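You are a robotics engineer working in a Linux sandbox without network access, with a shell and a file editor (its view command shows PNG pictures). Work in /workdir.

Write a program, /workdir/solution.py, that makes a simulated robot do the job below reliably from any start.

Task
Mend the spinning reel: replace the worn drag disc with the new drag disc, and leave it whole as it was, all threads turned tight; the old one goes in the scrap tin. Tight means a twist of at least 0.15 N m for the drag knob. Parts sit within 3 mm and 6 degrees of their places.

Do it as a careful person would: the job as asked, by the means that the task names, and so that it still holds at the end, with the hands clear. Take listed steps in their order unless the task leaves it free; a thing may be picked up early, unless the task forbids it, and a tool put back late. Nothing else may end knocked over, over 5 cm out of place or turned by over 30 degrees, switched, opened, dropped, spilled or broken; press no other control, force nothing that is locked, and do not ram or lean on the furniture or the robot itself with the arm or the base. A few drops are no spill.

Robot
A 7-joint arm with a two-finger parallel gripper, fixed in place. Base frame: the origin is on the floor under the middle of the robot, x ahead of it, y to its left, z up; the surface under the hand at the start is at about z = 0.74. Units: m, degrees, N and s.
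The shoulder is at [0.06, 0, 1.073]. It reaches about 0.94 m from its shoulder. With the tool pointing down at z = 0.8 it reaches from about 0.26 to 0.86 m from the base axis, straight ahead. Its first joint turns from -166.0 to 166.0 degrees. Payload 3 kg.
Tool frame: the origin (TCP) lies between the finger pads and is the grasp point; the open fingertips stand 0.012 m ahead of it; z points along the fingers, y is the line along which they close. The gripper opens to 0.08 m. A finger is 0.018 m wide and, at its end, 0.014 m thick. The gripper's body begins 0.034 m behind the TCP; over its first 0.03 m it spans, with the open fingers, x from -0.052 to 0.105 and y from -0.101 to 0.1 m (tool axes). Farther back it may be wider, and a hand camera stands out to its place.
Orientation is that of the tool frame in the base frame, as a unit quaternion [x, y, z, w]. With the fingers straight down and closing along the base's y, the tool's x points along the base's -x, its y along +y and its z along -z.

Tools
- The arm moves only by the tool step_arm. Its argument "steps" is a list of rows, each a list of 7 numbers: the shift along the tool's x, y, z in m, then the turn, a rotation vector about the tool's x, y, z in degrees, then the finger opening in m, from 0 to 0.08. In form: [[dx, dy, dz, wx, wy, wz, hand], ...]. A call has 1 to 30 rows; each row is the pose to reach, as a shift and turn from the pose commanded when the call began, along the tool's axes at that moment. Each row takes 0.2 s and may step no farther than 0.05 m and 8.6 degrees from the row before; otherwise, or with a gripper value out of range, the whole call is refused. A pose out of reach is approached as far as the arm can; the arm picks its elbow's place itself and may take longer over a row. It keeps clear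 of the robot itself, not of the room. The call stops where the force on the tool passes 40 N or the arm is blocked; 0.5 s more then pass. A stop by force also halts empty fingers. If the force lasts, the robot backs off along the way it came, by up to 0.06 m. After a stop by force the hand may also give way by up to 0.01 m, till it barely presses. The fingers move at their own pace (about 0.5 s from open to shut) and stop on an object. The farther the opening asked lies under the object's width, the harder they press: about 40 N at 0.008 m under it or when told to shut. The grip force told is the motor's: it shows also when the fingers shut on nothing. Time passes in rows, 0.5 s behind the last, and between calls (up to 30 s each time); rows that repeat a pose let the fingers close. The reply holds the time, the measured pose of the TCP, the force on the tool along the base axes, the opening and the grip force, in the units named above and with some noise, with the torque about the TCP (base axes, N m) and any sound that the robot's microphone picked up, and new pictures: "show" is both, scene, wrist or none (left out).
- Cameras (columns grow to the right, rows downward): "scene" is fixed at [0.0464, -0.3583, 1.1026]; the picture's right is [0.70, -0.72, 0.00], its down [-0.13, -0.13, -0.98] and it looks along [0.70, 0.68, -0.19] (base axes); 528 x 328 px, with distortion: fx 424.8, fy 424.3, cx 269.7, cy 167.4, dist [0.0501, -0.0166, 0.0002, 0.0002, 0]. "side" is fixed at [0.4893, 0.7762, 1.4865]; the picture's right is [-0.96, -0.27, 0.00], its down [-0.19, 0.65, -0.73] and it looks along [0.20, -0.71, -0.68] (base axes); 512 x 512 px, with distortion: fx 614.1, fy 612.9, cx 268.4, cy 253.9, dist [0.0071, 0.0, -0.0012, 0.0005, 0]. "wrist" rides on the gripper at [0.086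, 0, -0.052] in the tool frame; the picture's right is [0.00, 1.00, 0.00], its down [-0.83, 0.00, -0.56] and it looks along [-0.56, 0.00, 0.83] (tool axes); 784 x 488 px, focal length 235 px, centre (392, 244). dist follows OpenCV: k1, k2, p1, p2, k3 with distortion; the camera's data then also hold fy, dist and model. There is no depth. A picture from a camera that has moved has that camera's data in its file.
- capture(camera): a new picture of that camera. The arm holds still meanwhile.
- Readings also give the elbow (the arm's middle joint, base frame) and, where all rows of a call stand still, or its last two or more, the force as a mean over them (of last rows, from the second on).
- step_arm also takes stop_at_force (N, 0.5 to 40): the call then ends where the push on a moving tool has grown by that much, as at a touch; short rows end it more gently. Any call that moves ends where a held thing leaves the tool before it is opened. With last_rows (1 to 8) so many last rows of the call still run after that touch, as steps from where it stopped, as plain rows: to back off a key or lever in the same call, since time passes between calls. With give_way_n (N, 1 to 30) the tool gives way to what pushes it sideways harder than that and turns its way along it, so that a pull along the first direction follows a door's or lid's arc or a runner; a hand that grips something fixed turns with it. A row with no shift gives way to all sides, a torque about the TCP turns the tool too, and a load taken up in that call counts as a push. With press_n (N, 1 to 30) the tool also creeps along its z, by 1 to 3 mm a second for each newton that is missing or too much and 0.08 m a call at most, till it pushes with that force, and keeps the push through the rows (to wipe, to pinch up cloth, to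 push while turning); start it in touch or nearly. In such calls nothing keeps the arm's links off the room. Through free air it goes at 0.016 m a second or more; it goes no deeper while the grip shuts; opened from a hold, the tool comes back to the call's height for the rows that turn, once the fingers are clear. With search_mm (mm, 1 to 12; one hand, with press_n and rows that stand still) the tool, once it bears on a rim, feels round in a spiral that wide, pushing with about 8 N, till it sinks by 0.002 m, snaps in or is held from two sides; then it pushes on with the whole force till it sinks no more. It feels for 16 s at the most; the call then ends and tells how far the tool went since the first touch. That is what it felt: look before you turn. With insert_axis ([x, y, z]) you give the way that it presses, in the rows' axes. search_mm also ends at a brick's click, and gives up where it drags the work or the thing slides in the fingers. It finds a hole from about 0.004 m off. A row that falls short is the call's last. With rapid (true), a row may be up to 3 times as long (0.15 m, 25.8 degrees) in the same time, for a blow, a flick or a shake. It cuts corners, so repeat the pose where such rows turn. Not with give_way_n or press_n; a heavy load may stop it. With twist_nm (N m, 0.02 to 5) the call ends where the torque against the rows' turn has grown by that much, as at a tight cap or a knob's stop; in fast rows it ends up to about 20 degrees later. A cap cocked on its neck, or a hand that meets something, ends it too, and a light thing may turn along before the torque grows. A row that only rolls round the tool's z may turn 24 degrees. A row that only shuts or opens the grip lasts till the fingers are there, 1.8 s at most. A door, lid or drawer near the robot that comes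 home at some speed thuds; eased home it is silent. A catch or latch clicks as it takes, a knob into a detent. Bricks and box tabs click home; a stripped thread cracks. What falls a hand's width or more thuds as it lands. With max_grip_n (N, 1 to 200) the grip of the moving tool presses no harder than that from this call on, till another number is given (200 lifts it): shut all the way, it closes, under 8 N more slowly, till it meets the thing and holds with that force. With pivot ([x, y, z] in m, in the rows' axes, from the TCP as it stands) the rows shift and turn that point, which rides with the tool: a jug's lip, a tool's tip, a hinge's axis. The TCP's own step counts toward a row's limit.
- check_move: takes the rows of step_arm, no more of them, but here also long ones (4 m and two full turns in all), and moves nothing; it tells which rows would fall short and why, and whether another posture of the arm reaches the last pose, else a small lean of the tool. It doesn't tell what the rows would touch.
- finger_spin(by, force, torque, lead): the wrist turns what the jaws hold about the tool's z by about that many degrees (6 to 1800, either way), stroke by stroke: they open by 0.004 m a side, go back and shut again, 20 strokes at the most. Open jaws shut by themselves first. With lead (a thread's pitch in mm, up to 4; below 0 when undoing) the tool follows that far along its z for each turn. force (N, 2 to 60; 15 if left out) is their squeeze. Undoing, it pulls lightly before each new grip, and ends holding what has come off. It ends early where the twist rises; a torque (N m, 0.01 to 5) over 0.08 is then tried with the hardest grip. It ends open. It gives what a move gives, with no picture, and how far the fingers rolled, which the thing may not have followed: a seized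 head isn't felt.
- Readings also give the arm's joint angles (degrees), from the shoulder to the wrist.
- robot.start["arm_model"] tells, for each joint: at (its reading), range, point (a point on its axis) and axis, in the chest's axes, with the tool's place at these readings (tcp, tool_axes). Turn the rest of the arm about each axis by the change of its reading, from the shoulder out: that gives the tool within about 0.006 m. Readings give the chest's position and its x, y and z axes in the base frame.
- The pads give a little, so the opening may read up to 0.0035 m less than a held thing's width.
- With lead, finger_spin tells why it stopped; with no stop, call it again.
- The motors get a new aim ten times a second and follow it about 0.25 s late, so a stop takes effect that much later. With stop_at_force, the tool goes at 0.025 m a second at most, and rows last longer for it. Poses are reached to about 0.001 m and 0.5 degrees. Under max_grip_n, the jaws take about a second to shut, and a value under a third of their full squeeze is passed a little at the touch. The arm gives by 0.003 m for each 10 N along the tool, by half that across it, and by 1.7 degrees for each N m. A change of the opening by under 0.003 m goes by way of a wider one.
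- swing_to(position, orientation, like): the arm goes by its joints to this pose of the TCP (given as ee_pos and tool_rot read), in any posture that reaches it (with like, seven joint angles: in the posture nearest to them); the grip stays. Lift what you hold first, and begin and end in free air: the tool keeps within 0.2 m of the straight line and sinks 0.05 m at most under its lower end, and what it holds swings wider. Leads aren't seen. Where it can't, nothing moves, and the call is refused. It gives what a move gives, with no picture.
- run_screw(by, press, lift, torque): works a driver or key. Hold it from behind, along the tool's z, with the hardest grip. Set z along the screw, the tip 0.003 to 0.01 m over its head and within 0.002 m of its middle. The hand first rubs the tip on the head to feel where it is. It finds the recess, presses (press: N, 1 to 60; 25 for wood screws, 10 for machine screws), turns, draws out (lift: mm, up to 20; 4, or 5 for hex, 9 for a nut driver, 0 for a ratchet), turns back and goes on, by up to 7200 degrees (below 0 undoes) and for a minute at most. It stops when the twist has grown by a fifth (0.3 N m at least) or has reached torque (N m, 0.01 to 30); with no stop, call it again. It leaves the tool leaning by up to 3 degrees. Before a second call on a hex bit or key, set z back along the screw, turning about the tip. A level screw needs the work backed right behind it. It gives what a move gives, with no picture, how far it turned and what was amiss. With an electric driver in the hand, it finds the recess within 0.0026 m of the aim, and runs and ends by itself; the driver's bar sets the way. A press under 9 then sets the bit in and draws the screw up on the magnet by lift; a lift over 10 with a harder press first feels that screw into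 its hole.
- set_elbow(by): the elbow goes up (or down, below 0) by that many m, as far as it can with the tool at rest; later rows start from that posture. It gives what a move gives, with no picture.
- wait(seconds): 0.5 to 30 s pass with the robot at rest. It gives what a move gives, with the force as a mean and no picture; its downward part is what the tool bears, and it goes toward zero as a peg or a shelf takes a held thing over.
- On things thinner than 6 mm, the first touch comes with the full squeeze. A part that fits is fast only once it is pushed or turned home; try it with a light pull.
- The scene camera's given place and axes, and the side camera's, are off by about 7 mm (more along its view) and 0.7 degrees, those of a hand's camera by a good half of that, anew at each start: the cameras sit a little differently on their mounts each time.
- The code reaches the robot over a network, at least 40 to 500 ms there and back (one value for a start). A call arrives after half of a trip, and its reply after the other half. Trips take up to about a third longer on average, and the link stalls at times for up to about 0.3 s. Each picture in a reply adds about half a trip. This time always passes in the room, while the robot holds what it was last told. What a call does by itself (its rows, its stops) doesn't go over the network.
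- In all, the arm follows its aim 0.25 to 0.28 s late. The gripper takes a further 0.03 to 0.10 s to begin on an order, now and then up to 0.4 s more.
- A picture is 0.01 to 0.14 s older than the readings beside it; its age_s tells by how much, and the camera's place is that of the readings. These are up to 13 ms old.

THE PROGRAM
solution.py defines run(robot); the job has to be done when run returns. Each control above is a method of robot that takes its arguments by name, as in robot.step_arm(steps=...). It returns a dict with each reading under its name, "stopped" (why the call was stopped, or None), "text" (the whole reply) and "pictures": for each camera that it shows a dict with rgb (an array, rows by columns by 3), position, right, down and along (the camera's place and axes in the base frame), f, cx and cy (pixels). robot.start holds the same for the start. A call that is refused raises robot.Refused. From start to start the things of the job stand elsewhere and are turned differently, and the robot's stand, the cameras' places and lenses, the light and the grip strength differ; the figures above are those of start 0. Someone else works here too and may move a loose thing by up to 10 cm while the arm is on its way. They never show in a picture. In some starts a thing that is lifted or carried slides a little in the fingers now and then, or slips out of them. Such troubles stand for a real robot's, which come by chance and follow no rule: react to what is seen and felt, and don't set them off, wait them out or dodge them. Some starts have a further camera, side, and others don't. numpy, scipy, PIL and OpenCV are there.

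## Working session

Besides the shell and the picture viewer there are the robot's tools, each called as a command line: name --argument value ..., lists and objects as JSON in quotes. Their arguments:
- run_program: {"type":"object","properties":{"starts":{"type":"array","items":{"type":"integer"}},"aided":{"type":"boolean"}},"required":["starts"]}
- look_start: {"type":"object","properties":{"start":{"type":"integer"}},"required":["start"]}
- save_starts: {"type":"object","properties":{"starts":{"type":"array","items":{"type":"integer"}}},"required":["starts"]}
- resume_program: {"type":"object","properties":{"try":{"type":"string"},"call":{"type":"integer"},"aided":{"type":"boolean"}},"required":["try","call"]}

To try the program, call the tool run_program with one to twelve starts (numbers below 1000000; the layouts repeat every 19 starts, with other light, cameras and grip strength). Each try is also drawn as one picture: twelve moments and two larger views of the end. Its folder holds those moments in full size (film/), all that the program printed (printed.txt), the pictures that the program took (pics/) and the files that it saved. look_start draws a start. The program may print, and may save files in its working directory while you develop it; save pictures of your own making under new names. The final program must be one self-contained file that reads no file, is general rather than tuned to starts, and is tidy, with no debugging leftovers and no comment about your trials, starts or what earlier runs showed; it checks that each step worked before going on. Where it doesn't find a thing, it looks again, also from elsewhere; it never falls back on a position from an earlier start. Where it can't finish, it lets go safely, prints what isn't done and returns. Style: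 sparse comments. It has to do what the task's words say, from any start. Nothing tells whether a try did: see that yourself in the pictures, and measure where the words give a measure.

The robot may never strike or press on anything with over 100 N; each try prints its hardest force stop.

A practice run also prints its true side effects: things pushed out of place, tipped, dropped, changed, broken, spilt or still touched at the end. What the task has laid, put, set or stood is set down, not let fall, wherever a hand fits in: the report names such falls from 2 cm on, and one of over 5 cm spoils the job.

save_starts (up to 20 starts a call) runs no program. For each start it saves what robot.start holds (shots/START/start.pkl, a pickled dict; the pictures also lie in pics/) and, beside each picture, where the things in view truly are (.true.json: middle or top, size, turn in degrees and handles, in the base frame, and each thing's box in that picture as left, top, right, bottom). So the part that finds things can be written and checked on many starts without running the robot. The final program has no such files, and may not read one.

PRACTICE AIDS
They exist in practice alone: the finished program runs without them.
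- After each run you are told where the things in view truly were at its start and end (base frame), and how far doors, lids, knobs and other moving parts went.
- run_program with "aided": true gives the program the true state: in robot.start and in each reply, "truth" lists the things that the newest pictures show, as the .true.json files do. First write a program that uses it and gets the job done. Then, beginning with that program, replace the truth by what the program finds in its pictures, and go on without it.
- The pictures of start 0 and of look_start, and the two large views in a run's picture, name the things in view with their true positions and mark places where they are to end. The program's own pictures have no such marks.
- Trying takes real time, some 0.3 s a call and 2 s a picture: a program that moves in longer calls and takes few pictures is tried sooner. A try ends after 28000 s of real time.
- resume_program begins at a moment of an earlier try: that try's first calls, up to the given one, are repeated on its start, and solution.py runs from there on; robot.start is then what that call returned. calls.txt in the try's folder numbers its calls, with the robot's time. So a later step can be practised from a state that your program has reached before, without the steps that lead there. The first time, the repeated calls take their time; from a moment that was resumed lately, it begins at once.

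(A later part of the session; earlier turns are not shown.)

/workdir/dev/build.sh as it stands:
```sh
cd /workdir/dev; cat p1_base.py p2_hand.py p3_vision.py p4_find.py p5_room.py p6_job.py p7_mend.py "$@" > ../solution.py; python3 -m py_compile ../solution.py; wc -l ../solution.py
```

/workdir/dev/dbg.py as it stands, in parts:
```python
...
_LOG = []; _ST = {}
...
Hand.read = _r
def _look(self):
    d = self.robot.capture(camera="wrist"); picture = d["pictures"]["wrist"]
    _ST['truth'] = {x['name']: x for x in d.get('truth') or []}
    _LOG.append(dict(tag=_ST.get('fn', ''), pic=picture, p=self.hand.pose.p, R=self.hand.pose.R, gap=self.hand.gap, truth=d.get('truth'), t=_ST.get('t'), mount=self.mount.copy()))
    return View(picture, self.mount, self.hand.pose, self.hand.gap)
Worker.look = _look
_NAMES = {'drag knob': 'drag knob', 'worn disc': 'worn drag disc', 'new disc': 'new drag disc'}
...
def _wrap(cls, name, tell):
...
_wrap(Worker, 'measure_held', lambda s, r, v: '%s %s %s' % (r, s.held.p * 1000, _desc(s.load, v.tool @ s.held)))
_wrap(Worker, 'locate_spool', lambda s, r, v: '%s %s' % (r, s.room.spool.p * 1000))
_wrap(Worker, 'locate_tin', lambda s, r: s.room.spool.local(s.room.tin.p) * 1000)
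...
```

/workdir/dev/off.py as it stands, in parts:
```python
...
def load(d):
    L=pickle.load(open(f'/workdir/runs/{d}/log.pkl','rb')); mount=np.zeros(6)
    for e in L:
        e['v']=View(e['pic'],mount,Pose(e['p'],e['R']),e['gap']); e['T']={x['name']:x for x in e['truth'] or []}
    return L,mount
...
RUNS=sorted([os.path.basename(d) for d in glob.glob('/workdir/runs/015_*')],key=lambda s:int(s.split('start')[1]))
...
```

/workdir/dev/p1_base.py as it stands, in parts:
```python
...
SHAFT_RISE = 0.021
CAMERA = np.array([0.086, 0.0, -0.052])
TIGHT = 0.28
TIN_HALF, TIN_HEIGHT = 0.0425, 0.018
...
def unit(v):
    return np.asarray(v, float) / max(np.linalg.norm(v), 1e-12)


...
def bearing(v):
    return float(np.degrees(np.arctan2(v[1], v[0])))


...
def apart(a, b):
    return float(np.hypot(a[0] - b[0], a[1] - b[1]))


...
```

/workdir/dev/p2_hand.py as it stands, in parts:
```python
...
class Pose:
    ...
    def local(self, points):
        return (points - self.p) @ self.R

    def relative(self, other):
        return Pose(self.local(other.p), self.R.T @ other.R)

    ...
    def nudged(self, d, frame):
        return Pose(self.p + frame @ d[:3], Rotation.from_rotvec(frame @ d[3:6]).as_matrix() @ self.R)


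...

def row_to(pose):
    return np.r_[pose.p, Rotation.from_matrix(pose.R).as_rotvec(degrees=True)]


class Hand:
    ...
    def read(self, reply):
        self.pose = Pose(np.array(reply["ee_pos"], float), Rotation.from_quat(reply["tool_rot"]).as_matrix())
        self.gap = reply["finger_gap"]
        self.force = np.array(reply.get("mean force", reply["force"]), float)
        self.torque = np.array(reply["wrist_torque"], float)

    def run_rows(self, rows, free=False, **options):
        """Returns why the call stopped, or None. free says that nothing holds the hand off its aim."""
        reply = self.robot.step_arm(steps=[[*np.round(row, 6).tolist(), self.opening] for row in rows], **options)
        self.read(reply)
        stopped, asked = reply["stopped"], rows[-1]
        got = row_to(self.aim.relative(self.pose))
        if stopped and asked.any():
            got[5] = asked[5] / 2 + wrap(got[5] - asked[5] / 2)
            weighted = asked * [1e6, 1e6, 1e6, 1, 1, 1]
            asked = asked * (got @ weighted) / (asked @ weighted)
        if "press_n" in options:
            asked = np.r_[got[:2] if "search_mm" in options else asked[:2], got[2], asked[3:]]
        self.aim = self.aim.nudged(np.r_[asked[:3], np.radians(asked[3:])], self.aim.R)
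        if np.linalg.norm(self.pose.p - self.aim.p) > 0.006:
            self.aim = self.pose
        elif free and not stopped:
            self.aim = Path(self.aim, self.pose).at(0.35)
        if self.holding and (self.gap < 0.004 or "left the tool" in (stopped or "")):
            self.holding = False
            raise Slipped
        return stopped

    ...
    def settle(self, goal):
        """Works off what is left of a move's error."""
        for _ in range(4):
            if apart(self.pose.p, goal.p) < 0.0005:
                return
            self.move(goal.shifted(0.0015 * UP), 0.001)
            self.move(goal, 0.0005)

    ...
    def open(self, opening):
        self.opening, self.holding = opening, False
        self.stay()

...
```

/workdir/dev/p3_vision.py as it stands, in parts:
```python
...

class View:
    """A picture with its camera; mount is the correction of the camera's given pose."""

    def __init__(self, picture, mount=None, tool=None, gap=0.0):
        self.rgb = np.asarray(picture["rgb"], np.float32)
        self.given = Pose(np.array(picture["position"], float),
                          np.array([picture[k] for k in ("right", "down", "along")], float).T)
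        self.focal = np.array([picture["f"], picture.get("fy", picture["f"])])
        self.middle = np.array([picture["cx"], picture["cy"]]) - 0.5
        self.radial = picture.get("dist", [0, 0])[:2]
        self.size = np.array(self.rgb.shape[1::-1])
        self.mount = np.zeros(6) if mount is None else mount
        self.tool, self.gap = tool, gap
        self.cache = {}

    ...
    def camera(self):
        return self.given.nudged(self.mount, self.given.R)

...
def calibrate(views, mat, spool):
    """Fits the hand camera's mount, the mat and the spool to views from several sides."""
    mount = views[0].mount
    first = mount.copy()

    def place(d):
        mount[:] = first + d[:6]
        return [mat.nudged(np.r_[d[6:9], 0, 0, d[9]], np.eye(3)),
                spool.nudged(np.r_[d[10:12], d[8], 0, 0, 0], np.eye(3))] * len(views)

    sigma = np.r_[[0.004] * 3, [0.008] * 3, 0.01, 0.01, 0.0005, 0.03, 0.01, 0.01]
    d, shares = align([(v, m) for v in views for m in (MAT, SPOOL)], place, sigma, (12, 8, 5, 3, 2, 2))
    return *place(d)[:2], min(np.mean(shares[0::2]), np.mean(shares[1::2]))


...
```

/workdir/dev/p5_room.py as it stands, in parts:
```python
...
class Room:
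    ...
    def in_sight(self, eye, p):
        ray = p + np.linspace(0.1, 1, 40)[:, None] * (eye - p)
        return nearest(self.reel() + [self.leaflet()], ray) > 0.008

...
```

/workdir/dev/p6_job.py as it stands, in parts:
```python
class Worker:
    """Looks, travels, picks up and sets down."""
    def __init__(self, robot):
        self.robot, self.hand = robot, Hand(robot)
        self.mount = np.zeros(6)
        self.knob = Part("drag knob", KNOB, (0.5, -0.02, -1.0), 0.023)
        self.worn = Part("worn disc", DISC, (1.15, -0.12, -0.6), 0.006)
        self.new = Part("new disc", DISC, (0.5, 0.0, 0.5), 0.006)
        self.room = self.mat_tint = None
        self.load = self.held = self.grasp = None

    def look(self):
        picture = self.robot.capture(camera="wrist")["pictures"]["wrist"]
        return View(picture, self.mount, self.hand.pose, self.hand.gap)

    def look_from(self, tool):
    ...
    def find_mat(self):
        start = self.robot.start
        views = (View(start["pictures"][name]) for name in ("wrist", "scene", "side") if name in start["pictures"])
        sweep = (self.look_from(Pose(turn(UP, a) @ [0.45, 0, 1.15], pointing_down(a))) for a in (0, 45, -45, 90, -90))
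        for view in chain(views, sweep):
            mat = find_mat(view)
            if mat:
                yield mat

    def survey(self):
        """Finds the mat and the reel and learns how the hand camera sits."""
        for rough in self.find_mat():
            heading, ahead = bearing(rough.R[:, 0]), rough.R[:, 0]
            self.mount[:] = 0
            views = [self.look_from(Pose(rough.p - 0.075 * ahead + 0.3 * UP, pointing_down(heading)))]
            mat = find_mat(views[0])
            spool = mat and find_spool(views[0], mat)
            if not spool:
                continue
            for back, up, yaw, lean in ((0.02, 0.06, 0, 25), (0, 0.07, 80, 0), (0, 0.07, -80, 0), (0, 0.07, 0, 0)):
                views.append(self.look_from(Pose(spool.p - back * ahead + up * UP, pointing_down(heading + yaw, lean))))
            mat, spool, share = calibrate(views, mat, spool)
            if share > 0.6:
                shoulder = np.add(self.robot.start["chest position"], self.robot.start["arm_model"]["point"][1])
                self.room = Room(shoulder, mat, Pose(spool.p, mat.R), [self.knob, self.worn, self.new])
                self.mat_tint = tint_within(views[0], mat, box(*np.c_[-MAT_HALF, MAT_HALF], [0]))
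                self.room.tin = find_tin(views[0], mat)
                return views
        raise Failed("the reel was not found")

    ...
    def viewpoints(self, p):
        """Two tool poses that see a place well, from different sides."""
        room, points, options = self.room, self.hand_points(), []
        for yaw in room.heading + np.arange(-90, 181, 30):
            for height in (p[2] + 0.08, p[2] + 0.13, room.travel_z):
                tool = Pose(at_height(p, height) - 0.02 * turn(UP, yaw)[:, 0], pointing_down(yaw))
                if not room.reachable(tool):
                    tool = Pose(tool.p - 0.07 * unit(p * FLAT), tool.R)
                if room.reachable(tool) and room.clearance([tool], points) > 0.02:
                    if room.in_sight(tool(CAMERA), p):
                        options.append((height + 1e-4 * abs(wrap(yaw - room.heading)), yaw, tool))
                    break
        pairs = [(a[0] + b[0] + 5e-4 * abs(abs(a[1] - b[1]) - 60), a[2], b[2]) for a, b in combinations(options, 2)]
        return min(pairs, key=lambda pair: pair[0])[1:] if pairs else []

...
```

```bash
cd /workdir/dev; cat > u2.py <<'E'
from off import *
for d in RUNS:
    L,mount=load(d)
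    A=[];b=[]
    for e in L:
        A.append(np.c_[e['R'],np.eye(3)]); b.append(e['v'].given.p-e['p'])
    A=np.vstack(A);b=np.concatenate(b)
    x=np.linalg.lstsq(np.vstack([A,[[0,0,0,0,0,0.05]]]),np.r_[b,0],rcond=None)[0]
    rv=np.array([Rotation.from_matrix(e['R'].T@e['v'].given.R).as_rotvec(degrees=True) for e in L])
    print(d,len(L),x*1000,'res',np.std((A@x-b).reshape(-1,3),0)*1000,rv.mean(0),rv.std(0))
E
python3 u2.py; python3 - <<'E'
import pickle,glob
import numpy as np
d=pickle.load(open(sorted(glob.glob('/workdir/shots/*/start.pkl'))[0],'rb'))
print(d.keys()); print({k:v for k,v in d['pictures']['wrist'].items() if k!='rgb'}); print(d['ee_pos'], d['tool_rot'])
E
grep -n "capture" ../runs/019_*/calls.txt | head -3
```

```text
015_start0 8 [ 86.48  -0.03 -51.52   0.74  -0.35   0.28] res [0.17 0.14 0.17] [-26.76 -26.78  87.12] [0.04 0.06 0.05]
015_start1 15 [ 86.34  -0.04 -52.05   0.9   -0.08  -0.36] res [0.15 0.11 0.19] [-26.87 -26.89  86.93] [0.07 0.06 0.03]
015_start2 12 [ 86.36   0.04 -51.83   0.57   0.48  -0.  ] res [0.15 0.15 0.18] [-26.87 -26.81  87.11] [0.04 0.04 0.03]
015_start5 15 [ 86.44   0.01 -52.44   0.7    0.34  -0.61] res [0.1  0.12 0.13] [-26.81 -26.87  87.03] [0.06 0.04 0.05]
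015_start7 15 [ 86.3    0.11 -51.89  -0.71   0.41  -0.08] res [0.16 0.19 0.18] [-26.82 -26.86  87.09] [0.04 0.05 0.04]
015_start8 15 [ 86.22   0.07 -52.19   0.58   0.18  -0.3 ] res [0.14 0.15 0.21] [-26.82 -26.76  87.1 ] [0.06 0.07 0.03]
015_start9 13 [ 86.35   0.11 -51.56  -0.88   0.45   0.16] res [0.15 0.13 0.19] [-26.77 -26.89  87.12] [0.03 0.05 0.07]
015_start10 15 [ 86.38  -0.08 -51.86   0.24   0.55   0.04] res [0.15 0.16 0.16] [-26.81 -26.84  87.15] [0.05 0.05 0.05]
015_start11 15 [ 86.35   0.03 -51.94  -0.27  -0.97  -0.21] res [0.15 0.14 0.13] [-26.76 -26.78  87.12] [0.03 0.05 0.03]
015_start13 15 [ 86.27   0.18 -52.02  -0.84  -0.85  -0.23] res [0.18 0.21 0.16] [-26.68 -26.81  87.13] [0.05 0.03 0.05]
015_start16 15 [ 86.32  -0.03 -52.08   0.21  -1.07  -0.28] res [0.13 0.19 0.2 ] [-26.73 -26.85  87.09] [0.05 0.05 0.05]
015_start17 15 [ 86.43   0.1  -51.     0.18  -0.65   0.76] res [0.15 0.15 0.15] [-26.79 -26.81  87.13] [0.05 0.05 0.04]
dict_keys(['stopped', 'text', 'time', 'ee_pos', 'tool_rot', 'force', 'wrist_torque', 'finger_gap', 'grip_force', 'joint angles', 'elbow', 'chest position', 'chest axes', 'pictures', 'arm_model'])
{'position': array([0.2738, 0.1877, 1.174 ]), 'right': array([ 1.e-04,  1.e+00, -4.e-04]), 'down': array([8.273e-01, 1.000e-04, 5.618e-01]), 'along': array([ 5.618e-01, -3.000e-04, -8.273e-01]), 'f': 235.2, 'cx': 392.0, 'cy': 244.0, 'age_s': 0.103}
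[0.3592, 0.1881, 1.1223] [0.0, 1.0, 0.0, 0.0]
2:2 5.5 s capture
4:4 12.6 s capture
6:6 16.8 s capture
```

```bash
cd /workdir/dev; python3 - <<'E'
import re
def sub(f,a,b,n=1):
    s=open(f).read(); assert s.count(a)>=1,(f,a); open(f,'w').write(s.replace(a,b) if n==0 else s.replace(a,b,n))
sub('p1_base.py','CAMERA = np.array([0.086, 0.0, -0.052])\n','')
sub('p3_vision.py','''class View:
    """A picture with its camera; mount is the correction of the camera's given pose."""
''','''def camera_of(picture):
    axes = np.array([picture[k] for k in ("right", "down", "along")], float).T
    return Pose(np.array(picture["position"], float), Rotation.from_matrix(axes).as_matrix())


class View:
    """A picture with its camera; mount is the hand camera's pose on the tool."""
''')
sub('p3_vision.py','''        self.given = Pose(np.array(picture["position"], float),
                          np.array([picture[k] for k in ("right", "down", "along")], float).T)
''','''        self.given = camera_of(picture)
''')
sub('p3_vision.py','''        self.mount = np.zeros(6) if mount is None else mount
        self.tool, self.gap = tool, gap
''','''        self.mount, self.tool, self.gap = mount, tool, gap
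''')
sub('p3_vision.py','return self.given.nudged(self.mount, self.given.R)','return self.tool @ self.mount if self.tool else self.given')
sub('p3_vision.py','''    first = mount.copy()

    def place(d):
        mount[:] = first + d[:6]
''','''    first = Pose(mount.p, mount.R)

    def place(d):
        moved = first.nudged(d, first.R)
        mount.p, mount.R = moved.p, moved.R
''')
sub('p6_job.py','''        self.mount = np.zeros(6)
        self.knob''','''        self.knob''')
sub('p6_job.py','self.room = self.mat_tint = None','self.room = self.mount = self.mat_tint = None')
sub('p6_job.py','''        picture = self.robot.capture(camera="wrist")["pictures"]["wrist"]
        return View(picture, self.mount, self.hand.pose, self.hand.gap)
''','''        reply = self.robot.capture(camera="wrist")
        self.hand.read(reply)
        return View(reply["pictures"]["wrist"], self.mount, self.hand.pose, self.hand.gap)
''')
sub('p6_job.py','''        for rough in self.find_mat():
            heading, ahead = bearing(rough.R[:, 0]), rough.R[:, 0]
            self.mount[:] = 0
''','''        start = self.robot.start
        given = tool_of(start).relative(camera_of(start["pictures"]["wrist"]))
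        self.mount = given
        for rough in self.find_mat():
            heading, ahead = bearing(rough.R[:, 0]), rough.R[:, 0]
            self.mount = Pose(given.p, given.R)
''')
sub('p6_job.py','''shoulder = np.add(self.robot.start["chest position"], self.robot.start["arm_model"]["point"][1])''','''shoulder = np.add(start["chest position"], start["arm_model"]["point"][1])''')
sub('p6_job.py','room.in_sight(tool(CAMERA), p)','room.in_sight(tool(self.mount.p), p)')
sub('p5_room.py','ray = p + np.linspace(0.1, 1, 40)[:, None] * (eye - p)','ray = np.linspace(p + 0.025 * unit(eye - p), eye, 40)')
sub('p2_hand.py','''def row_to(pose):''','''def tool_of(reply):
    return Pose(np.array(reply["ee_pos"], float), Rotation.from_quat(reply["tool_rot"]).as_matrix())


def row_to(pose):''')
sub('p2_hand.py','''self.pose = Pose(np.array(reply["ee_pos"], float), Rotation.from_quat(reply["tool_rot"]).as_matrix())
        self.gap''','''self.pose = tool_of(reply)
        self.gap''')
sub('p2_hand.py','''        if np.linalg.norm(self.pose.p - self.aim.p) > 0.006:''','''        if np.linalg.norm(self.pose.p - self.aim.p) > 0.006 or (stopped and "row's line" not in stopped):''')
sub('p2_hand.py','''        """Works off what is left of a move's error."""
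        for _ in range(4):
            if apart(self.pose.p, goal.p) < 0.0005:''','''        """Works off what is left of a move's error; the fingers centre the hand along y as they shut."""
        for _ in range(4):
            if (np.abs(goal.local(self.pose.p)[:2]) < [0.0005, 0.001]).all():''')
s=open('dbg.py').read()
a=s.index('def _look(self):'); b=s.index('Worker.look = _look')
s=s[:a]+'''_look0 = Worker.look
def _look(self):
    v = _look0(self); d = _ST['reply']
    _ST['truth'] = {x['name']: x for x in d.get('truth') or []}
    pic = dict(d['pictures']['wrist'])
    _LOG.append(dict(tag=_ST.get('fn', ''), pic=pic, p=self.hand.pose.p, R=self.hand.pose.R, gap=self.hand.gap, truth=d.get('truth'), t=_ST.get('t'), mount=dict(vars(self.mount))))
    return v
'''+s[b:]
s=s.replace("_wrap(Worker, 'locate_spool', lambda s, r, v: '%s %s' % (r, s.room.spool.p * 1000))","_wrap(Worker, 'locate_spool', lambda s, r, v: None if r and _ST.get('fn') in ('take_knob_off', 'tighten_knob') else '%s %s %s' % (r, s.room.spool.p * 1000, _ST['truth'].get('reel spool', {}).get('centre')))")
open('dbg.py','w').write(s)
E
grep -h "stop:" ../runs/01[6-9]*/printed.txt | sed 's/.*stop: //' | cut -c1-100 | sed 's/row [0-9]*/row N/' | cut -c1-80 | sort | uniq -c; grep -rh "row's line" ../runs/*/printed.txt | head -2 | cut -c1-300; bash build.sh dbg.py
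```

```text
      9 stopped in row N: the force on the tool changed by as much as was asked; the com
      2 stopped in row N: the torque grew by the amount asked; the commanded pose is now
touch 207.8 [0.5588, 0.0505, 0.7613] yaw 0.1 F [0.3, -0.1, 0.7] T [-0.02, 0.02, 0.01] gap 0.0112 42.0 stopped in row 9: the force on the tool changed by as much as was asked; the commanded pose now lies on the row's line, as far along as the tool got ["stopped in row 9: the force on the tool changed
touch 238.0 [0.6787, -0.109, 0.7665] yaw -0.2 F [0.6, 0.5, -0.2] T [-0.03, 0.0, 0.0] gap 0.0269 42.4 stopped in row 19: the force on the tool changed by as much as was asked; the commanded pose now lies on the row's line, as far along as the tool got ["stopped in row 19: the force on the tool change
1458 ../solution.py
```

run_program --starts '[0,1,2,3,4,5,7,8,9,10,11,12]' --aided true

```text
start 0: the program ran to its end; ended at 5 s after 2 calls; force stops 0; side effects: none; picture: runs/020_start0/film.png
truly, at the start (base frame, m): reel spool middle [0.705, 0.15, 0.869], turned -90.0 degrees; new drag disc middle [0.655, 0.391, 0.746], turned -12.0 degrees; drag knob middle [0.705, 0.15, 0.913], turned -90.0 degrees; worn drag disc middle [0.705, 0.15, 0.896], turned -90.0 degrees; scrap tin top [0.68, -0.01, 0.754], turned -90.0 degrees
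truly, at the end (base frame, m): reel spool middle [0.705, 0.15, 0.869], turned -90.0 degrees; new drag disc middle [0.655, 0.391, 0.746], turned -12.0 degrees; drag knob middle [0.705, 0.15, 0.913], turned -90.0 degrees; worn drag disc middle [0.705, 0.15, 0.896], turned -90.0 degrees; scrap tin top [0.68, -0.01, 0.754], turned -90.0 degrees; spinning reel middle [0.728, 0.159, 0.83], turned -90.0 degrees; reel board middle [0.72, 0.15, 0.748], turned -90.0 degrees; scrap tin middle [0.68, -0.01, 0.759], turned -90.0 degrees; spinning reel leaflet middle [0.97, 0.13, 0.873], turned -95.0 degrees
Traceback (most recent call last):
  File "solution.py", line 1453, in run
    try: _run(robot)
         ~~~~^^^^^^^
  File "solution.py", line 1377, in run
    mender.persist(step)
    ~~~~~~~~~~~~~~^^^^^^
  File "solution.py", line 1349, in persist
    if step():
       ~~~~^^
  File "solution.py", line 1156, in look_round
    views = self.survey()
  File "solution.py", line 1421, in g
    try: r = f(self, *a, **k)
             ~^^^^^^^^^^^^^^^
  File "solution.py", line 898, in survey
    views = [self.look_from(Pose(rough.p - 0.075 * ahead + 0.3 * UP, pointing_down(heading)))]
             ~~~~~~~~~~~~~~^^^^^^^^^^^^^^^^^^^^^^^^^^^^^^^^^^^^^^^^^^^^^^^^^^^^^^^^^^^^^^^^^^
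  File "solution.py", line 847, in look_from
    return self.look()
           ~~~~~~~~~^^
  File "solution.py", line 1401, in _look
    v = _look0(self); d = _ST['reply']
  File "solution.py", line 842, in look
    self.hand.read(reply)
    ~~~~~~~~~~~~~~^^^^^^^
  File "solution.py", line 1396, in _r
    _read(self, reply); _ST['t'] = reply['time']; _ST['reply'] = reply
    ~~~~~^^^^^^^^^^^^^
  File "solution.py", line 144, in read
    self.pose = tool_of(reply)
                ~~~~~~~^^^^^^^
  File "solution.py", line 126, in tool_of
    return Pose(np.array(reply["ee_pos"], float), Rotation.from_quat(reply["tool_rot"]).as_matrix())
                         ~~~~~^^^^^^^^^^
KeyError: 'ee_pos'

real 7 s cpu 3

start 1: the program ran to its end; ended at 5 s after 2 calls; force stops 0; side effects: none; picture: runs/020_start1/film.png
truly, at the start (base frame, m): reel spool middle [0.705, 0.2, 0.869], turned -90.0 degrees; new drag disc middle [0.617, 0.314, 0.756], turned 70.0 degrees; drag knob middle [0.705, 0.2, 0.913], turned -90.0 degrees; worn drag disc middle [0.705, 0.2, 0.896], turned -90.0 degrees; scrap tin top [0.785, 0.354, 0.754], turned -47.0 degrees
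truly, at the end (base frame, m): reel spool middle [0.705, 0.2, 0.869], turned -90.0 degrees; new drag disc middle [0.617, 0.314, 0.756], turned 70.0 degrees; drag knob middle [0.705, 0.2, 0.913], turned -90.0 degrees; worn drag disc middle [0.705, 0.2, 0.896], turned -90.0 degrees; scrap tin top [0.785, 0.354, 0.754], turned -47.0 degrees; spinning reel middle [0.728, 0.209, 0.83], turned -90.0 degrees; reel board middle [0.72, 0.2, 0.748], turned -90.0 degrees; scrap tin middle [0.785, 0.354, 0.759], turned -47.0 degrees; spinning reel leaflet middle [0.988, 0.183, 0.873], turned -84.0 degrees
Traceback (most recent call last):
  File "solution.py", line 1453, in run
    try: _run(robot)
         ~~~~^^^^^^^
  File "solution.py", line 1377, in run
    mender.persist(step)
    ~~~~~~~~~~~~~~^^^^^^
  File "solution.py", line 1349, in persist
    if step():
       ~~~~^^
  File "solution.py", line 1156, in look_round
    views = self.survey()
  File "solution.py", line 1421, in g
    try: r = f(self, *a, **k)
             ~^^^^^^^^^^^^^^^
  File "solution.py", line 898, in survey
    views = [self.look_from(Pose(rough.p - 0.075 * ahead + 0.3 * UP, pointing_down(heading)))]
             ~~~~~~~~~~~~~~^^^^^^^^^^^^^^^^^^^^^^^^^^^^^^^^^^^^^^^^^^^^^^^^^^^^^^^^^^^^^^^^^^
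  File "solution.py", line 847, in look_from
    return self.look()
           ~~~~~~~~~^^
  File "solution.py", line 1401, in _look
    v = _look0(self); d = _ST['reply']
  File "solution.py", line 842, in look
    self.hand.read(reply)
    ~~~~~~~~~~~~~~^^^^^^^
  File "solution.py", line 1396, in _r
    _read(self, reply); _ST['t'] = reply['time']; _ST['reply'] = reply
    ~~~~~^^^^^^^^^^^^^
  File "solution.py", line 144, in read
    self.pose = tool_of(reply)
                ~~~~~~~^^^^^^^
  File "solution.py", line 126, in tool_of
    return Pose(np.array(reply["ee_pos"], float), Rotation.from_quat(reply["tool_rot"]).as_matrix())
                         ~~~~~^^^^^^^^^^
KeyError: 'ee_pos'

real 6 s cpu 3

start 2: the program ran to its end; ended at 6 s after 2 calls; force stops 0; side effects: none; picture: runs/020_start2/film.png
truly, at the start (base frame, m): reel spool middle [0.605, 0.463, 0.869], turned -45.0 degrees; new drag disc middle [0.438, 0.545, 0.756], turned 15.0 degrees; drag knob middle [0.605, 0.463, 0.913], turned -45.0 degrees; worn drag disc middle [0.605, 0.463, 0.896], turned -45.0 degrees; scrap tin top [0.7, 0.332, 0.754], turned -45.0 degrees
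truly, at the end (base frame, m): reel spool middle [0.605, 0.463, 0.869], turned -45.0 degrees; new drag disc middle [0.438, 0.545, 0.756], turned 15.0 degrees; drag knob middle [0.605, 0.463, 0.913], turned -45.0 degrees; worn drag disc middle [0.605, 0.463, 0.896], turned -45.0 degrees; scrap tin top [0.7, 0.332, 0.754], turned -45.0 degrees; spinning reel middle [0.615, 0.485, 0.83], turned -45.0 degrees; reel board middle [0.615, 0.474, 0.748], turned -45.0 degrees; scrap tin middle [0.7, 0.332, 0.759], turned -45.0 degrees; spinning reel leaflet middle [0.769, 0.668, 0.873], turned -50.0 degrees
Traceback (most recent call last):
  File "solution.py", line 1453, in run
    try: _run(robot)
         ~~~~^^^^^^^
  File "solution.py", line 1377, in run
    mender.persist(step)
    ~~~~~~~~~~~~~~^^^^^^
  File "solution.py", line 1349, in persist
    if step():
       ~~~~^^
  File "solution.py", line 1156, in look_round
    views = self.survey()
  File "solution.py", line 1421, in g
    try: r = f(self, *a, **k)
             ~^^^^^^^^^^^^^^^
  File "solution.py", line 898, in survey
    views = [self.look_from(Pose(rough.p - 0.075 * ahead + 0.3 * UP, pointing_down(heading)))]
             ~~~~~~~~~~~~~~^^^^^^^^^^^^^^^^^^^^^^^^^^^^^^^^^^^^^^^^^^^^^^^^^^^^^^^^^^^^^^^^^^
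  File "solution.py", line 847, in look_from
    return self.look()
           ~~~~~~~~~^^
  File "solution.py", line 1401, in _look
    v = _look0(self); d = _ST['reply']
  File "solution.py", line 842, in look
    self.hand.read(reply)
    ~~~~~~~~~~~~~~^^^^^^^
  File "solution.py", line 1396, in _r
    _read(self, reply); _ST['t'] = reply['time']; _ST['reply'] = reply
    ~~~~~^^^^^^^^^^^^^
  File "solution.py", line 144, in read
    self.pose = tool_of(reply)
                ~~~~~~~^^^^^^^
  File "solution.py", line 126, in tool_of
    return Pose(np.array(reply["ee_pos"], float), Rotation.from_quat(reply["tool_rot"]).as_matrix())
                         ~~~~~^^^^^^^^^^
KeyError: 'ee_pos'

real 5 s cpu 3

start 3: the program ran to its end; ended at 6 s after 2 calls; force stops 0; side effects: none; picture: runs/020_start3/film.png
truly, at the start (base frame, m): reel spool middle [0.705, 0.15, 0.869], turned -90.0 degrees; new drag disc middle [0.723, 0.336, 0.756], turned 151.0 degrees; drag knob middle [0.705, 0.15, 0.913], turned -90.0 degrees; worn drag disc middle [0.705, 0.15, 0.896], turned -90.0 degrees; scrap tin top [0.68, -0.01, 0.754], turned -90.0 degrees; scrap tin middle [0.68, -0.01, 0.759], turned -90.0 degrees
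truly, at the end (base frame, m): reel spool middle [0.705, 0.15, 0.869], turned -90.0 degrees; new drag disc middle [0.723, 0.336, 0.756], turned 151.0 degrees; drag knob middle [0.705, 0.15, 0.913], turned -90.0 degrees; worn drag disc middle [0.705, 0.15, 0.896], turned -90.0 degrees; scrap tin top [0.68, -0.01, 0.754], turned -90.0 degrees; spinning reel middle [0.728, 0.159, 0.83], turned -90.0 degrees; reel board middle [0.72, 0.15, 0.748], turned -90.0 degrees; scrap tin middle [0.68, -0.01, 0.759], turned -90.0 degrees; spinning reel leaflet middle [0.981, 0.133, 0.873], turned -91.0 degrees
Traceback (most recent call last):
  File "solution.py", line 1453, in run
    try: _run(robot)
         ~~~~^^^^^^^
  File "solution.py", line 1377, in run
    mender.persist(step)
    ~~~~~~~~~~~~~~^^^^^^
  File "solution.py", line 1349, in persist
    if step():
       ~~~~^^
  File "solution.py", line 1156, in look_round
    views = self.survey()
  File "solution.py", line 1421, in g
    try: r = f(self, *a, **k)
             ~^^^^^^^^^^^^^^^
  File "solution.py", line 898, in survey
    views = [self.look_from(Pose(rough.p - 0.075 * ahead + 0.3 * UP, pointing_down(heading)))]
             ~~~~~~~~~~~~~~^^^^^^^^^^^^^^^^^^^^^^^^^^^^^^^^^^^^^^^^^^^^^^^^^^^^^^^^^^^^^^^^^^
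  File "solution.py", line 847, in look_from
    return self.look()
           ~~~~~~~~~^^
  File "solution.py", line 1401, in _look
    v = _look0(self); d = _ST['reply']
  File "solution.py", line 842, in look
    self.hand.read(reply)
    ~~~~~~~~~~~~~~^^^^^^^
  File "solution.py", line 1396, in _r
    _read(self, reply); _ST['t'] = reply['time']; _ST['reply'] = reply
    ~~~~~^^^^^^^^^^^^^
  File "solution.py", line 144, in read
    self.pose = tool_of(reply)
                ~~~~~~~^^^^^^^
  File "solution.py", line 126, in tool_of
    return Pose(np.array(reply["ee_pos"], float), Rotation.from_quat(reply["tool_rot"]).as_matrix())
                         ~~~~~^^^^^^^^^^
KeyError: 'ee_pos'

real 7 s cpu 2

start 4: the program ran to its end; ended at 5 s after 2 calls; force stops 0; side effects: none; picture: runs/020_start4/film.png
truly, at the start (base frame, m): reel spool middle [0.392, 0.605, 0.869], turned -45.0 degrees; new drag disc middle [0.308, 0.569, 0.756], turned -100.0 degrees; drag knob middle [0.392, 0.605, 0.913], turned -45.0 degrees; worn drag disc middle [0.392, 0.605, 0.896], turned -45.0 degrees; scrap tin top [0.488, 0.474, 0.754], turned -45.0 degrees; scrap tin middle [0.488, 0.474, 0.759], turned -45.0 degrees
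truly, at the end (base frame, m): reel spool middle [0.392, 0.605, 0.869], turned -45.0 degrees; new drag disc middle [0.308, 0.569, 0.756], turned -100.0 degrees; drag knob middle [0.392, 0.605, 0.913], turned -45.0 degrees; worn drag disc middle [0.392, 0.605, 0.896], turned -45.0 degrees; scrap tin top [0.488, 0.474, 0.754], turned -45.0 degrees; spinning reel middle [0.403, 0.627, 0.83], turned -45.0 degrees; reel board middle [0.403, 0.615, 0.748], turned -45.0 degrees; scrap tin middle [0.488, 0.474, 0.759], turned -45.0 degrees; spinning reel leaflet middle [0.581, 0.801, 0.873], turned -36.0 degrees
Traceback (most recent call last):
  File "solution.py", line 1453, in run
    try: _run(robot)
         ~~~~^^^^^^^
  File "solution.py", line 1377, in run
    mender.persist(step)
    ~~~~~~~~~~~~~~^^^^^^
  File "solution.py", line 1349, in persist
    if step():
       ~~~~^^
  File "solution.py", line 1156, in look_round
    views = self.survey()
  File "solution.py", line 1421, in g
    try: r = f(self, *a, **k)
             ~^^^^^^^^^^^^^^^
  File "solution.py", line 898, in survey
    views = [self.look_from(Pose(rough.p - 0.075 * ahead + 0.3 * UP, pointing_down(heading)))]
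             ~~~~~~~~~~~~~~^^^^^^^^^^^^^^^^^^^^^^^^^^^^^^^^^^^^^^^^^^^^^^^^^^^^^^^^^^^^^^^^^^
  File "solution.py", line 847, in look_from
    return self.look()
           ~~~~~~~~~^^
  File "solution.py", line 1401, in _look
    v = _look0(self); d = _ST['reply']
  File "solution.py", line 842, in look
    self.hand.read(reply)
    ~~~~~~~~~~~~~~^^^^^^^
  File "solution.py", line 1396, in _r
    _read(self, reply); _ST['t'] = reply['time']; _ST['reply'] = reply
    ~~~~~^^^^^^^^^^^^^
  File "solution.py", line 144, in read
    self.pose = tool_of(reply)
                ~~~~~~~^^^^^^^
  File "solution.py", line 126, in tool_of
    return Pose(np.array(reply["ee_pos"], float), Rotation.from_quat(reply["tool_rot"]).as_matrix())
                         ~~~~~^^^^^^^^^^
KeyError: 'ee_pos'

real 6 s cpu 2

start 5: the program ran to its end; ended at 4 s after 2 calls; force stops 0; side effects: none; picture: runs/020_start5/film.png
truly, at the start (base frame, m): reel spool middle [0.705, 0.1, 0.869], turned -90.0 degrees; new drag disc middle [0.651, 0.259, 0.756], turned -80.0 degrees; drag knob middle [0.705, 0.1, 0.913], turned -90.0 degrees; worn drag disc middle [0.705, 0.1, 0.896], turned -90.0 degrees; scrap tin top [0.68, -0.06, 0.754], turned -90.0 degrees; spinning reel middle [0.728, 0.109, 0.83], turned -90.0 degrees; scrap tin middle [0.68, -0.06, 0.759], turned -90.0 degrees; reel board middle [0.72, 0.1, 0.748], turned -90.0 degrees
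truly, at the end (base frame, m): reel spool middle [0.705, 0.1, 0.869], turned -90.0 degrees; new drag disc middle [0.651, 0.259, 0.756], turned -80.0 degrees; drag knob middle [0.705, 0.1, 0.913], turned -90.0 degrees; worn drag disc middle [0.705, 0.1, 0.896], turned -90.0 degrees; scrap tin top [0.68, -0.06, 0.754], turned -90.0 degrees; spinning reel middle [0.728, 0.109, 0.83], turned -90.0 degrees; reel board middle [0.72, 0.1, 0.748], turned -90.0 degrees; scrap tin middle [0.68, -0.06, 0.759], turned -90.0 degrees; spinning reel leaflet middle [0.997, 0.091, 0.873], turned -95.0 degrees
Traceback (most recent call last):
  File "solution.py", line 1453, in run
    try: _run(robot)
         ~~~~^^^^^^^
  File "solution.py", line 1377, in run
    mender.persist(step)
    ~~~~~~~~~~~~~~^^^^^^
  File "solution.py", line 1349, in persist
    if step():
       ~~~~^^
  File "solution.py", line 1156, in look_round
    views = self.survey()
  File "solution.py", line 1421, in g
    try: r = f(self, *a, **k)
             ~^^^^^^^^^^^^^^^
  File "solution.py", line 898, in survey
    views = [self.look_from(Pose(rough.p - 0.075 * ahead + 0.3 * UP, pointing_down(heading)))]
             ~~~~~~~~~~~~~~^^^^^^^^^^^^^^^^^^^^^^^^^^^^^^^^^^^^^^^^^^^^^^^^^^^^^^^^^^^^^^^^^^
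  File "solution.py", line 847, in look_from
    return self.look()
           ~~~~~~~~~^^
  File "solution.py", line 1401, in _look
    v = _look0(self); d = _ST['reply']
  File "solution.py", line 842, in look
    self.hand.read(reply)
    ~~~~~~~~~~~~~~^^^^^^^
  File "solution.py", line 1396, in _r
    _read(self, reply); _ST['t'] = reply['time']; _ST['reply'] = reply
    ~~~~~^^^^^^^^^^^^^
  File "solution.py", line 144, in read
    self.pose = tool_of(reply)
                ~~~~~~~^^^^^^^
  File "solution.py", line 126, in tool_of
    return Pose(np.array(reply["ee_pos"], float), Rotation.from_quat(reply["tool_rot"]).as_matrix())
                         ~~~~~^^^^^^^^^^
KeyError: 'ee_pos'

real 4 s cpu 2

start 7: the program ran to its end; ended at 5 s after 2 calls; force stops 0; side effects: none; picture: runs/020_start7/film.png
truly, at the start (base frame, m): reel spool middle [0.675, 0.322, 0.869], turned -45.0 degrees; new drag disc middle [0.519, 0.331, 0.752], turned 8.0 degrees; drag knob middle [0.675, 0.322, 0.913], turned -45.0 degrees; worn drag disc middle [0.675, 0.322, 0.896], turned -45.0 degrees; scrap tin top [0.771, 0.191, 0.754], turned -45.0 degrees
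truly, at the end (base frame, m): reel spool middle [0.675, 0.322, 0.869], turned -45.0 degrees; new drag disc middle [0.519, 0.331, 0.752], turned 8.0 degrees; drag knob middle [0.675, 0.322, 0.913], turned -45.0 degrees; worn drag disc middle [0.675, 0.322, 0.896], turned -45.0 degrees; scrap tin top [0.771, 0.191, 0.754], turned -45.0 degrees; spinning reel middle [0.686, 0.344, 0.83], turned -45.0 degrees; reel board middle [0.686, 0.332, 0.748], turned -45.0 degrees; scrap tin middle [0.771, 0.191, 0.759], turned -45.0 degrees; spinning reel leaflet middle [0.9, 0.514, 0.873], turned -47.0 degrees
Traceback (most recent call last):
  File "solution.py", line 1453, in run
    try: _run(robot)
         ~~~~^^^^^^^
  File "solution.py", line 1377, in run
    mender.persist(step)
    ~~~~~~~~~~~~~~^^^^^^
  File "solution.py", line 1349, in persist
    if step():
       ~~~~^^
  File "solution.py", line 1156, in look_round
    views = self.survey()
  File "solution.py", line 1421, in g
    try: r = f(self, *a, **k)
             ~^^^^^^^^^^^^^^^
  File "solution.py", line 898, in survey
    views = [self.look_from(Pose(rough.p - 0.075 * ahead + 0.3 * UP, pointing_down(heading)))]
             ~~~~~~~~~~~~~~^^^^^^^^^^^^^^^^^^^^^^^^^^^^^^^^^^^^^^^^^^^^^^^^^^^^^^^^^^^^^^^^^^
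  File "solution.py", line 847, in look_from
    return self.look()
           ~~~~~~~~~^^
  File "solution.py", line 1401, in _look
    v = _look0(self); d = _ST['reply']
  File "solution.py", line 842, in look
    self.hand.read(reply)
    ~~~~~~~~~~~~~~^^^^^^^
  File "solution.py", line 1396, in _r
    _read(self, reply); _ST['t'] = reply['time']; _ST['reply'] = reply
    ~~~~~^^^^^^^^^^^^^
  File "solution.py", line 144, in read
    self.pose = tool_of(reply)
                ~~~~~~~^^^^^^^
  File "solution.py", line 126, in tool_of
    return Pose(np.array(reply["ee_pos"], float), Rotation.from_quat(reply["tool_rot"]).as_matrix())
                         ~~~~~^^^^^^^^^^
KeyError: 'ee_pos'

real 6 s cpu 3

start 8: the program ran to its end; ended at 6 s after 2 calls; force stops 0; side effects: none; picture: runs/020_start8/film.png
truly, at the start (base frame, m): reel spool middle [0.534, 0.534, 0.869], turned -45.0 degrees; new drag disc middle [0.368, 0.606, 0.756], turned 140.0 degrees; drag knob middle [0.534, 0.534, 0.913], turned -45.0 degrees; worn drag disc middle [0.534, 0.534, 0.896], turned -45.0 degrees; scrap tin top [0.629, 0.403, 0.754], turned -45.0 degrees; scrap tin middle [0.629, 0.403, 0.759], turned -45.0 degrees
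truly, at the end (base frame, m): reel spool middle [0.534, 0.534, 0.869], turned -45.0 degrees; new drag disc middle [0.368, 0.606, 0.756], turned 140.0 degrees; drag knob middle [0.534, 0.534, 0.913], turned -45.0 degrees; worn drag disc middle [0.534, 0.534, 0.896], turned -45.0 degrees; scrap tin top [0.629, 0.403, 0.754], turned -45.0 degrees; spinning reel middle [0.544, 0.556, 0.83], turned -45.0 degrees; reel board middle [0.544, 0.544, 0.748], turned -45.0 degrees; scrap tin middle [0.629, 0.403, 0.759], turned -45.0 degrees; spinning reel leaflet middle [0.761, 0.724, 0.873], turned -43.0 degrees
Traceback (most recent call last):
  File "solution.py", line 1453, in run
    try: _run(robot)
         ~~~~^^^^^^^
  File "solution.py", line 1377, in run
    mender.persist(step)
    ~~~~~~~~~~~~~~^^^^^^
  File "solution.py", line 1349, in persist
    if step():
       ~~~~^^
  File "solution.py", line 1156, in look_round
    views = self.survey()
  File "solution.py", line 1421, in g
    try: r = f(self, *a, **k)
             ~^^^^^^^^^^^^^^^
  File "solution.py", line 898, in survey
    views = [self.look_from(Pose(rough.p - 0.075 * ahead + 0.3 * UP, pointing_down(heading)))]
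             ~~~~~~~~~~~~~~^^^^^^^^^^^^^^^^^^^^^^^^^^^^^^^^^^^^^^^^^^^^^^^^^^^^^^^^^^^^^^^^^^
  File "solution.py", line 847, in look_from
    return self.look()
           ~~~~~~~~~^^
  File "solution.py", line 1401, in _look
    v = _look0(self); d = _ST['reply']
  File "solution.py", line 842, in look
    self.hand.read(reply)
    ~~~~~~~~~~~~~~^^^^^^^
  File "solution.py", line 1396, in _r
    _read(self, reply); _ST['t'] = reply['time']; _ST['reply'] = reply
    ~~~~~^^^^^^^^^^^^^
  File "solution.py", line 144, in read
    self.pose = tool_of(reply)
                ~~~~~~~^^^^^^^
  File "solution.py", line 126, in tool_of
    return Pose(np.array(reply["ee_pos"], float), Rotation.from_quat(reply["tool_rot"]).as_matrix())
                         ~~~~~^^^^^^^^^^
KeyError: 'ee_pos'

real 6 s cpu 3

start 9: the program ran to its end; ended at 5 s after 2 calls; force stops 0; side effects: none; picture: runs/020_start9/film.png
truly, at the start (base frame, m): reel spool middle [0.755, 0.15, 0.869], turned -90.0 degrees; new drag disc middle [0.785, 0.288, 0.756], turned 99.0 degrees; drag knob middle [0.755, 0.15, 0.913], turned -90.0 degrees; worn drag disc middle [0.755, 0.15, 0.896], turned -90.0 degrees; scrap tin top [0.73, -0.01, 0.754], turned -90.0 degrees; scrap tin middle [0.73, -0.01, 0.759], turned -90.0 degrees; spinning reel middle [0.778, 0.159, 0.83], turned -90.0 degrees; reel board middle [0.77, 0.15, 0.748], turned -90.0 degrees
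truly, at the end (base frame, m): reel spool middle [0.755, 0.15, 0.869], turned -90.0 degrees; new drag disc middle [0.785, 0.288, 0.756], turned 99.0 degrees; drag knob middle [0.755, 0.15, 0.913], turned -90.0 degrees; worn drag disc middle [0.755, 0.15, 0.896], turned -90.0 degrees; scrap tin top [0.73, -0.01, 0.754], turned -90.0 degrees; spinning reel middle [0.778, 0.159, 0.83], turned -90.0 degrees; reel board middle [0.77, 0.15, 0.748], turned -90.0 degrees; scrap tin middle [0.73, -0.01, 0.759], turned -90.0 degrees; spinning reel leaflet middle [1.015, 0.145, 0.873], turned -90.0 degrees
Traceback (most recent call last):
  File "solution.py", line 1453, in run
    try: _run(robot)
         ~~~~^^^^^^^
  File "solution.py", line 1377, in run
    mender.persist(step)
    ~~~~~~~~~~~~~~^^^^^^
  File "solution.py", line 1349, in persist
    if step():
       ~~~~^^
  File "solution.py", line 1156, in look_round
    views = self.survey()
  File "solution.py", line 1421, in g
    try: r = f(self, *a, **k)
             ~^^^^^^^^^^^^^^^
  File "solution.py", line 898, in survey
    views = [self.look_from(Pose(rough.p - 0.075 * ahead + 0.3 * UP, pointing_down(heading)))]
             ~~~~~~~~~~~~~~^^^^^^^^^^^^^^^^^^^^^^^^^^^^^^^^^^^^^^^^^^^^^^^^^^^^^^^^^^^^^^^^^^
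  File "solution.py", line 847, in look_from
    return self.look()
           ~~~~~~~~~^^
  File "solution.py", line 1401, in _look
    v = _look0(self); d = _ST['reply']
  File "solution.py", line 842, in look
    self.hand.read(reply)
    ~~~~~~~~~~~~~~^^^^^^^
  File "solution.py", line 1396, in _r
    _read(self, reply); _ST['t'] = reply['time']; _ST['reply'] = reply
    ~~~~~^^^^^^^^^^^^^
  File "solution.py", line 144, in read
    self.pose = tool_of(reply)
                ~~~~~~~^^^^^^^
  File "solution.py", line 126, in tool_of
    return Pose(np.array(reply["ee_pos"], float), Rotation.from_quat(reply["tool_rot"]).as_matrix())
                         ~~~~~^^^^^^^^^^
KeyError: 'ee_pos'

real 6 s cpu 3

start 10: the program ran to its end; ended at 5 s after 2 calls; force stops 0; side effects: none; picture: runs/020_start10/film.png
truly, at the start (base frame, m): reel spool middle [0.534, 0.463, 0.869], turned -45.0 degrees; new drag disc middle [0.481, 0.618, 0.756], turned 127.0 degrees; drag knob middle [0.534, 0.463, 0.913], turned -45.0 degrees; worn drag disc middle [0.534, 0.463, 0.896], turned -45.0 degrees; scrap tin top [0.629, 0.332, 0.754], turned -45.0 degrees
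truly, at the end (base frame, m): reel spool middle [0.534, 0.463, 0.869], turned -45.0 degrees; new drag disc middle [0.481, 0.618, 0.756], turned 127.0 degrees; drag knob middle [0.534, 0.463, 0.913], turned -45.0 degrees; worn drag disc middle [0.534, 0.463, 0.896], turned -45.0 degrees; scrap tin top [0.629, 0.332, 0.754], turned -45.0 degrees; spinning reel middle [0.544, 0.485, 0.83], turned -45.0 degrees; reel board middle [0.544, 0.474, 0.748], turned -45.0 degrees; scrap tin middle [0.629, 0.332, 0.759], turned -45.0 degrees; spinning reel leaflet middle [0.723, 0.669, 0.873], turned -45.0 degrees
Traceback (most recent call last):
  File "solution.py", line 1453, in run
    try: _run(robot)
         ~~~~^^^^^^^
  File "solution.py", line 1377, in run
    mender.persist(step)
    ~~~~~~~~~~~~~~^^^^^^
  File "solution.py", line 1349, in persist
    if step():
       ~~~~^^
  File "solution.py", line 1156, in look_round
    views = self.survey()
  File "solution.py", line 1421, in g
    try: r = f(self, *a, **k)
             ~^^^^^^^^^^^^^^^
  File "solution.py", line 898, in survey
    views = [self.look_from(Pose(rough.p - 0.075 * ahead + 0.3 * UP, pointing_down(heading)))]
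             ~~~~~~~~~~~~~~^^^^^^^^^^^^^^^^^^^^^^^^^^^^^^^^^^^^^^^^^^^^^^^^^^^^^^^^^^^^^^^^^^
  File "solution.py", line 847, in look_from
    return self.look()
           ~~~~~~~~~^^
  File "solution.py", line 1401, in _look
    v = _look0(self); d = _ST['reply']
  File "solution.py", line 842, in look
    self.hand.read(reply)
    ~~~~~~~~~~~~~~^^^^^^^
  File "solution.py", line 1396, in _r
    _read(self, reply); _ST['t'] = reply['time']; _ST['reply'] = reply
    ~~~~~^^^^^^^^^^^^^
  File "solution.py", line 144, in read
    self.pose = tool_of(reply)
                ~~~~~~~^^^^^^^
  File "solution.py", line 126, in tool_of
    return Pose(np.array(reply["ee_pos"], float), Rotation.from_quat(reply["tool_rot"]).as_matrix())
                         ~~~~~^^^^^^^^^^
KeyError: 'ee_pos'

real 7 s cpu 3

start 11: the program ran to its end; ended at 6 s after 2 calls; force stops 0; side effects: none; picture: runs/020_start11/film.png
truly, at the start (base frame, m): reel spool middle [0.805, 0.05, 0.869], turned -90.0 degrees; new drag disc middle [0.719, 0.048, 0.756], turned 27.0 degrees; drag knob middle [0.805, 0.05, 0.913], turned -90.0 degrees; worn drag disc middle [0.805, 0.05, 0.896], turned -90.0 degrees; scrap tin top [0.78, -0.11, 0.754], turned -90.0 degrees
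truly, at the end (base frame, m): reel spool middle [0.805, 0.05, 0.869], turned -90.0 degrees; new drag disc middle [0.719, 0.048, 0.756], turned 27.0 degrees; drag knob middle [0.805, 0.05, 0.913], turned -90.0 degrees; worn drag disc middle [0.805, 0.05, 0.896], turned -90.0 degrees; scrap tin top [0.78, -0.11, 0.754], turned -90.0 degrees; spinning reel middle [0.828, 0.059, 0.83], turned -90.0 degrees; reel board middle [0.82, 0.05, 0.748], turned -90.0 degrees; scrap tin middle [0.78, -0.11, 0.759], turned -90.0 degrees; spinning reel leaflet middle [1.075, 0.023, 0.873], turned -85.0 degrees
Traceback (most recent call last):
  File "solution.py", line 1453, in run
    try: _run(robot)
         ~~~~^^^^^^^
  File "solution.py", line 1377, in run
    mender.persist(step)
    ~~~~~~~~~~~~~~^^^^^^
  File "solution.py", line 1349, in persist
    if step():
       ~~~~^^
  File "solution.py", line 1156, in look_round
    views = self.survey()
  File "solution.py", line 1421, in g
    try: r = f(self, *a, **k)
             ~^^^^^^^^^^^^^^^
  File "solution.py", line 898, in survey
    views = [self.look_from(Pose(rough.p - 0.075 * ahead + 0.3 * UP, pointing_down(heading)))]
             ~~~~~~~~~~~~~~^^^^^^^^^^^^^^^^^^^^^^^^^^^^^^^^^^^^^^^^^^^^^^^^^^^^^^^^^^^^^^^^^^
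  File "solution.py", line 847, in look_from
    return self.look()
           ~~~~~~~~~^^
  File "solution.py", line 1401, in _look
    v = _look0(self); d = _ST['reply']
  File "solution.py", line 842, in look
    self.hand.read(reply)
    ~~~~~~~~~~~~~~^^^^^^^
  File "solution.py", line 1396, in _r
    _read(self, reply); _ST['t'] = reply['time']; _ST['reply'] = reply
    ~~~~~^^^^^^^^^^^^^
  File "solution.py", line 144, in read
    self.pose = tool_of(reply)
                ~~~~~~~^^^^^^^
  File "solution.py", line 126, in tool_of
    return Pose(np.array(reply["ee_pos"], float), Rotation.from_quat(reply["tool_rot"]).as_matrix())
                         ~~~~~^^^^^^^^^^
KeyError: 'ee_pos'

real 6 s cpu 3

start 12: the program ran to its end; ended at 5 s after 2 calls; force stops 0; side effects: none; picture: runs/020_start12/film.png
truly, at the start (base frame, m): reel spool middle [0.705, 0.2, 0.869], turned -90.0 degrees; new drag disc middle [0.757, 0.409, 0.756], turned 155.0 degrees; drag knob middle [0.705, 0.2, 0.913], turned -90.0 degrees; worn drag disc middle [0.705, 0.2, 0.896], turned -90.0 degrees; scrap tin top [0.68, 0.04, 0.754], turned -90.0 degrees; scrap tin middle [0.68, 0.04, 0.759], turned -90.0 degrees
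truly, at the end (base frame, m): reel spool middle [0.705, 0.2, 0.869], turned -90.0 degrees; new drag disc middle [0.757, 0.409, 0.756], turned 155.0 degrees; drag knob middle [0.705, 0.2, 0.913], turned -90.0 degrees; worn drag disc middle [0.705, 0.2, 0.896], turned -90.0 degrees; scrap tin top [0.68, 0.04, 0.754], turned -90.0 degrees; spinning reel middle [0.728, 0.209, 0.83], turned -90.0 degrees; reel board middle [0.72, 0.2, 0.748], turned -90.0 degrees; scrap tin middle [0.68, 0.04, 0.759], turned -90.0 degrees; spinning reel leaflet middle [0.982, 0.194, 0.873], turned -90.0 degrees
Traceback (most recent call last):
  File "solution.py", line 1453, in run
    try: _run(robot)
         ~~~~^^^^^^^
  File "solution.py", line 1377, in run
    mender.persist(step)
    ~~~~~~~~~~~~~~^^^^^^
  File "solution.py", line 1349, in persist
    if step():
       ~~~~^^
  File "solution.py", line 1156, in look_round
    views = self.survey()
  File "solution.py", line 1421, in g
    try: r = f(self, *a, **k)
             ~^^^^^^^^^^^^^^^
  File "solution.py", line 898, in survey
    views = [self.look_from(Pose(rough.p - 0.075 * ahead + 0.3 * UP, pointing_down(heading)))]
             ~~~~~~~~~~~~~~^^^^^^^^^^^^^^^^^^^^^^^^^^^^^^^^^^^^^^^^^^^^^^^^^^^^^^^^^^^^^^^^^^
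  File "solution.py", line 847, in look_from
    return self.look()
           ~~~~~~~~~^^
  File "solution.py", line 1401, in _look
    v = _look0(self); d = _ST['reply']
  File "solution.py", line 842, in look
    self.hand.read(reply)
    ~~~~~~~~~~~~~~^^^^^^^
  File "solution.py", line 1396, in _r
    _read(self, reply); _ST['t'] = reply['time']; _ST['reply'] = reply
    ~~~~~^^^^^^^^^^^^^
  File "solution.py", line 144, in read
    self.pose = tool_of(reply)
                ~~~~~~~^^^^^^^
  File "solution.py", line 126, in tool_of
    return Pose(np.array(reply["ee_pos"], float), Rotation.from_quat(reply["tool_rot"]).as_matrix())
                         ~~~~~^^^^^^^^^^
KeyError: 'ee_pos'

real 7 s cpu 3
```

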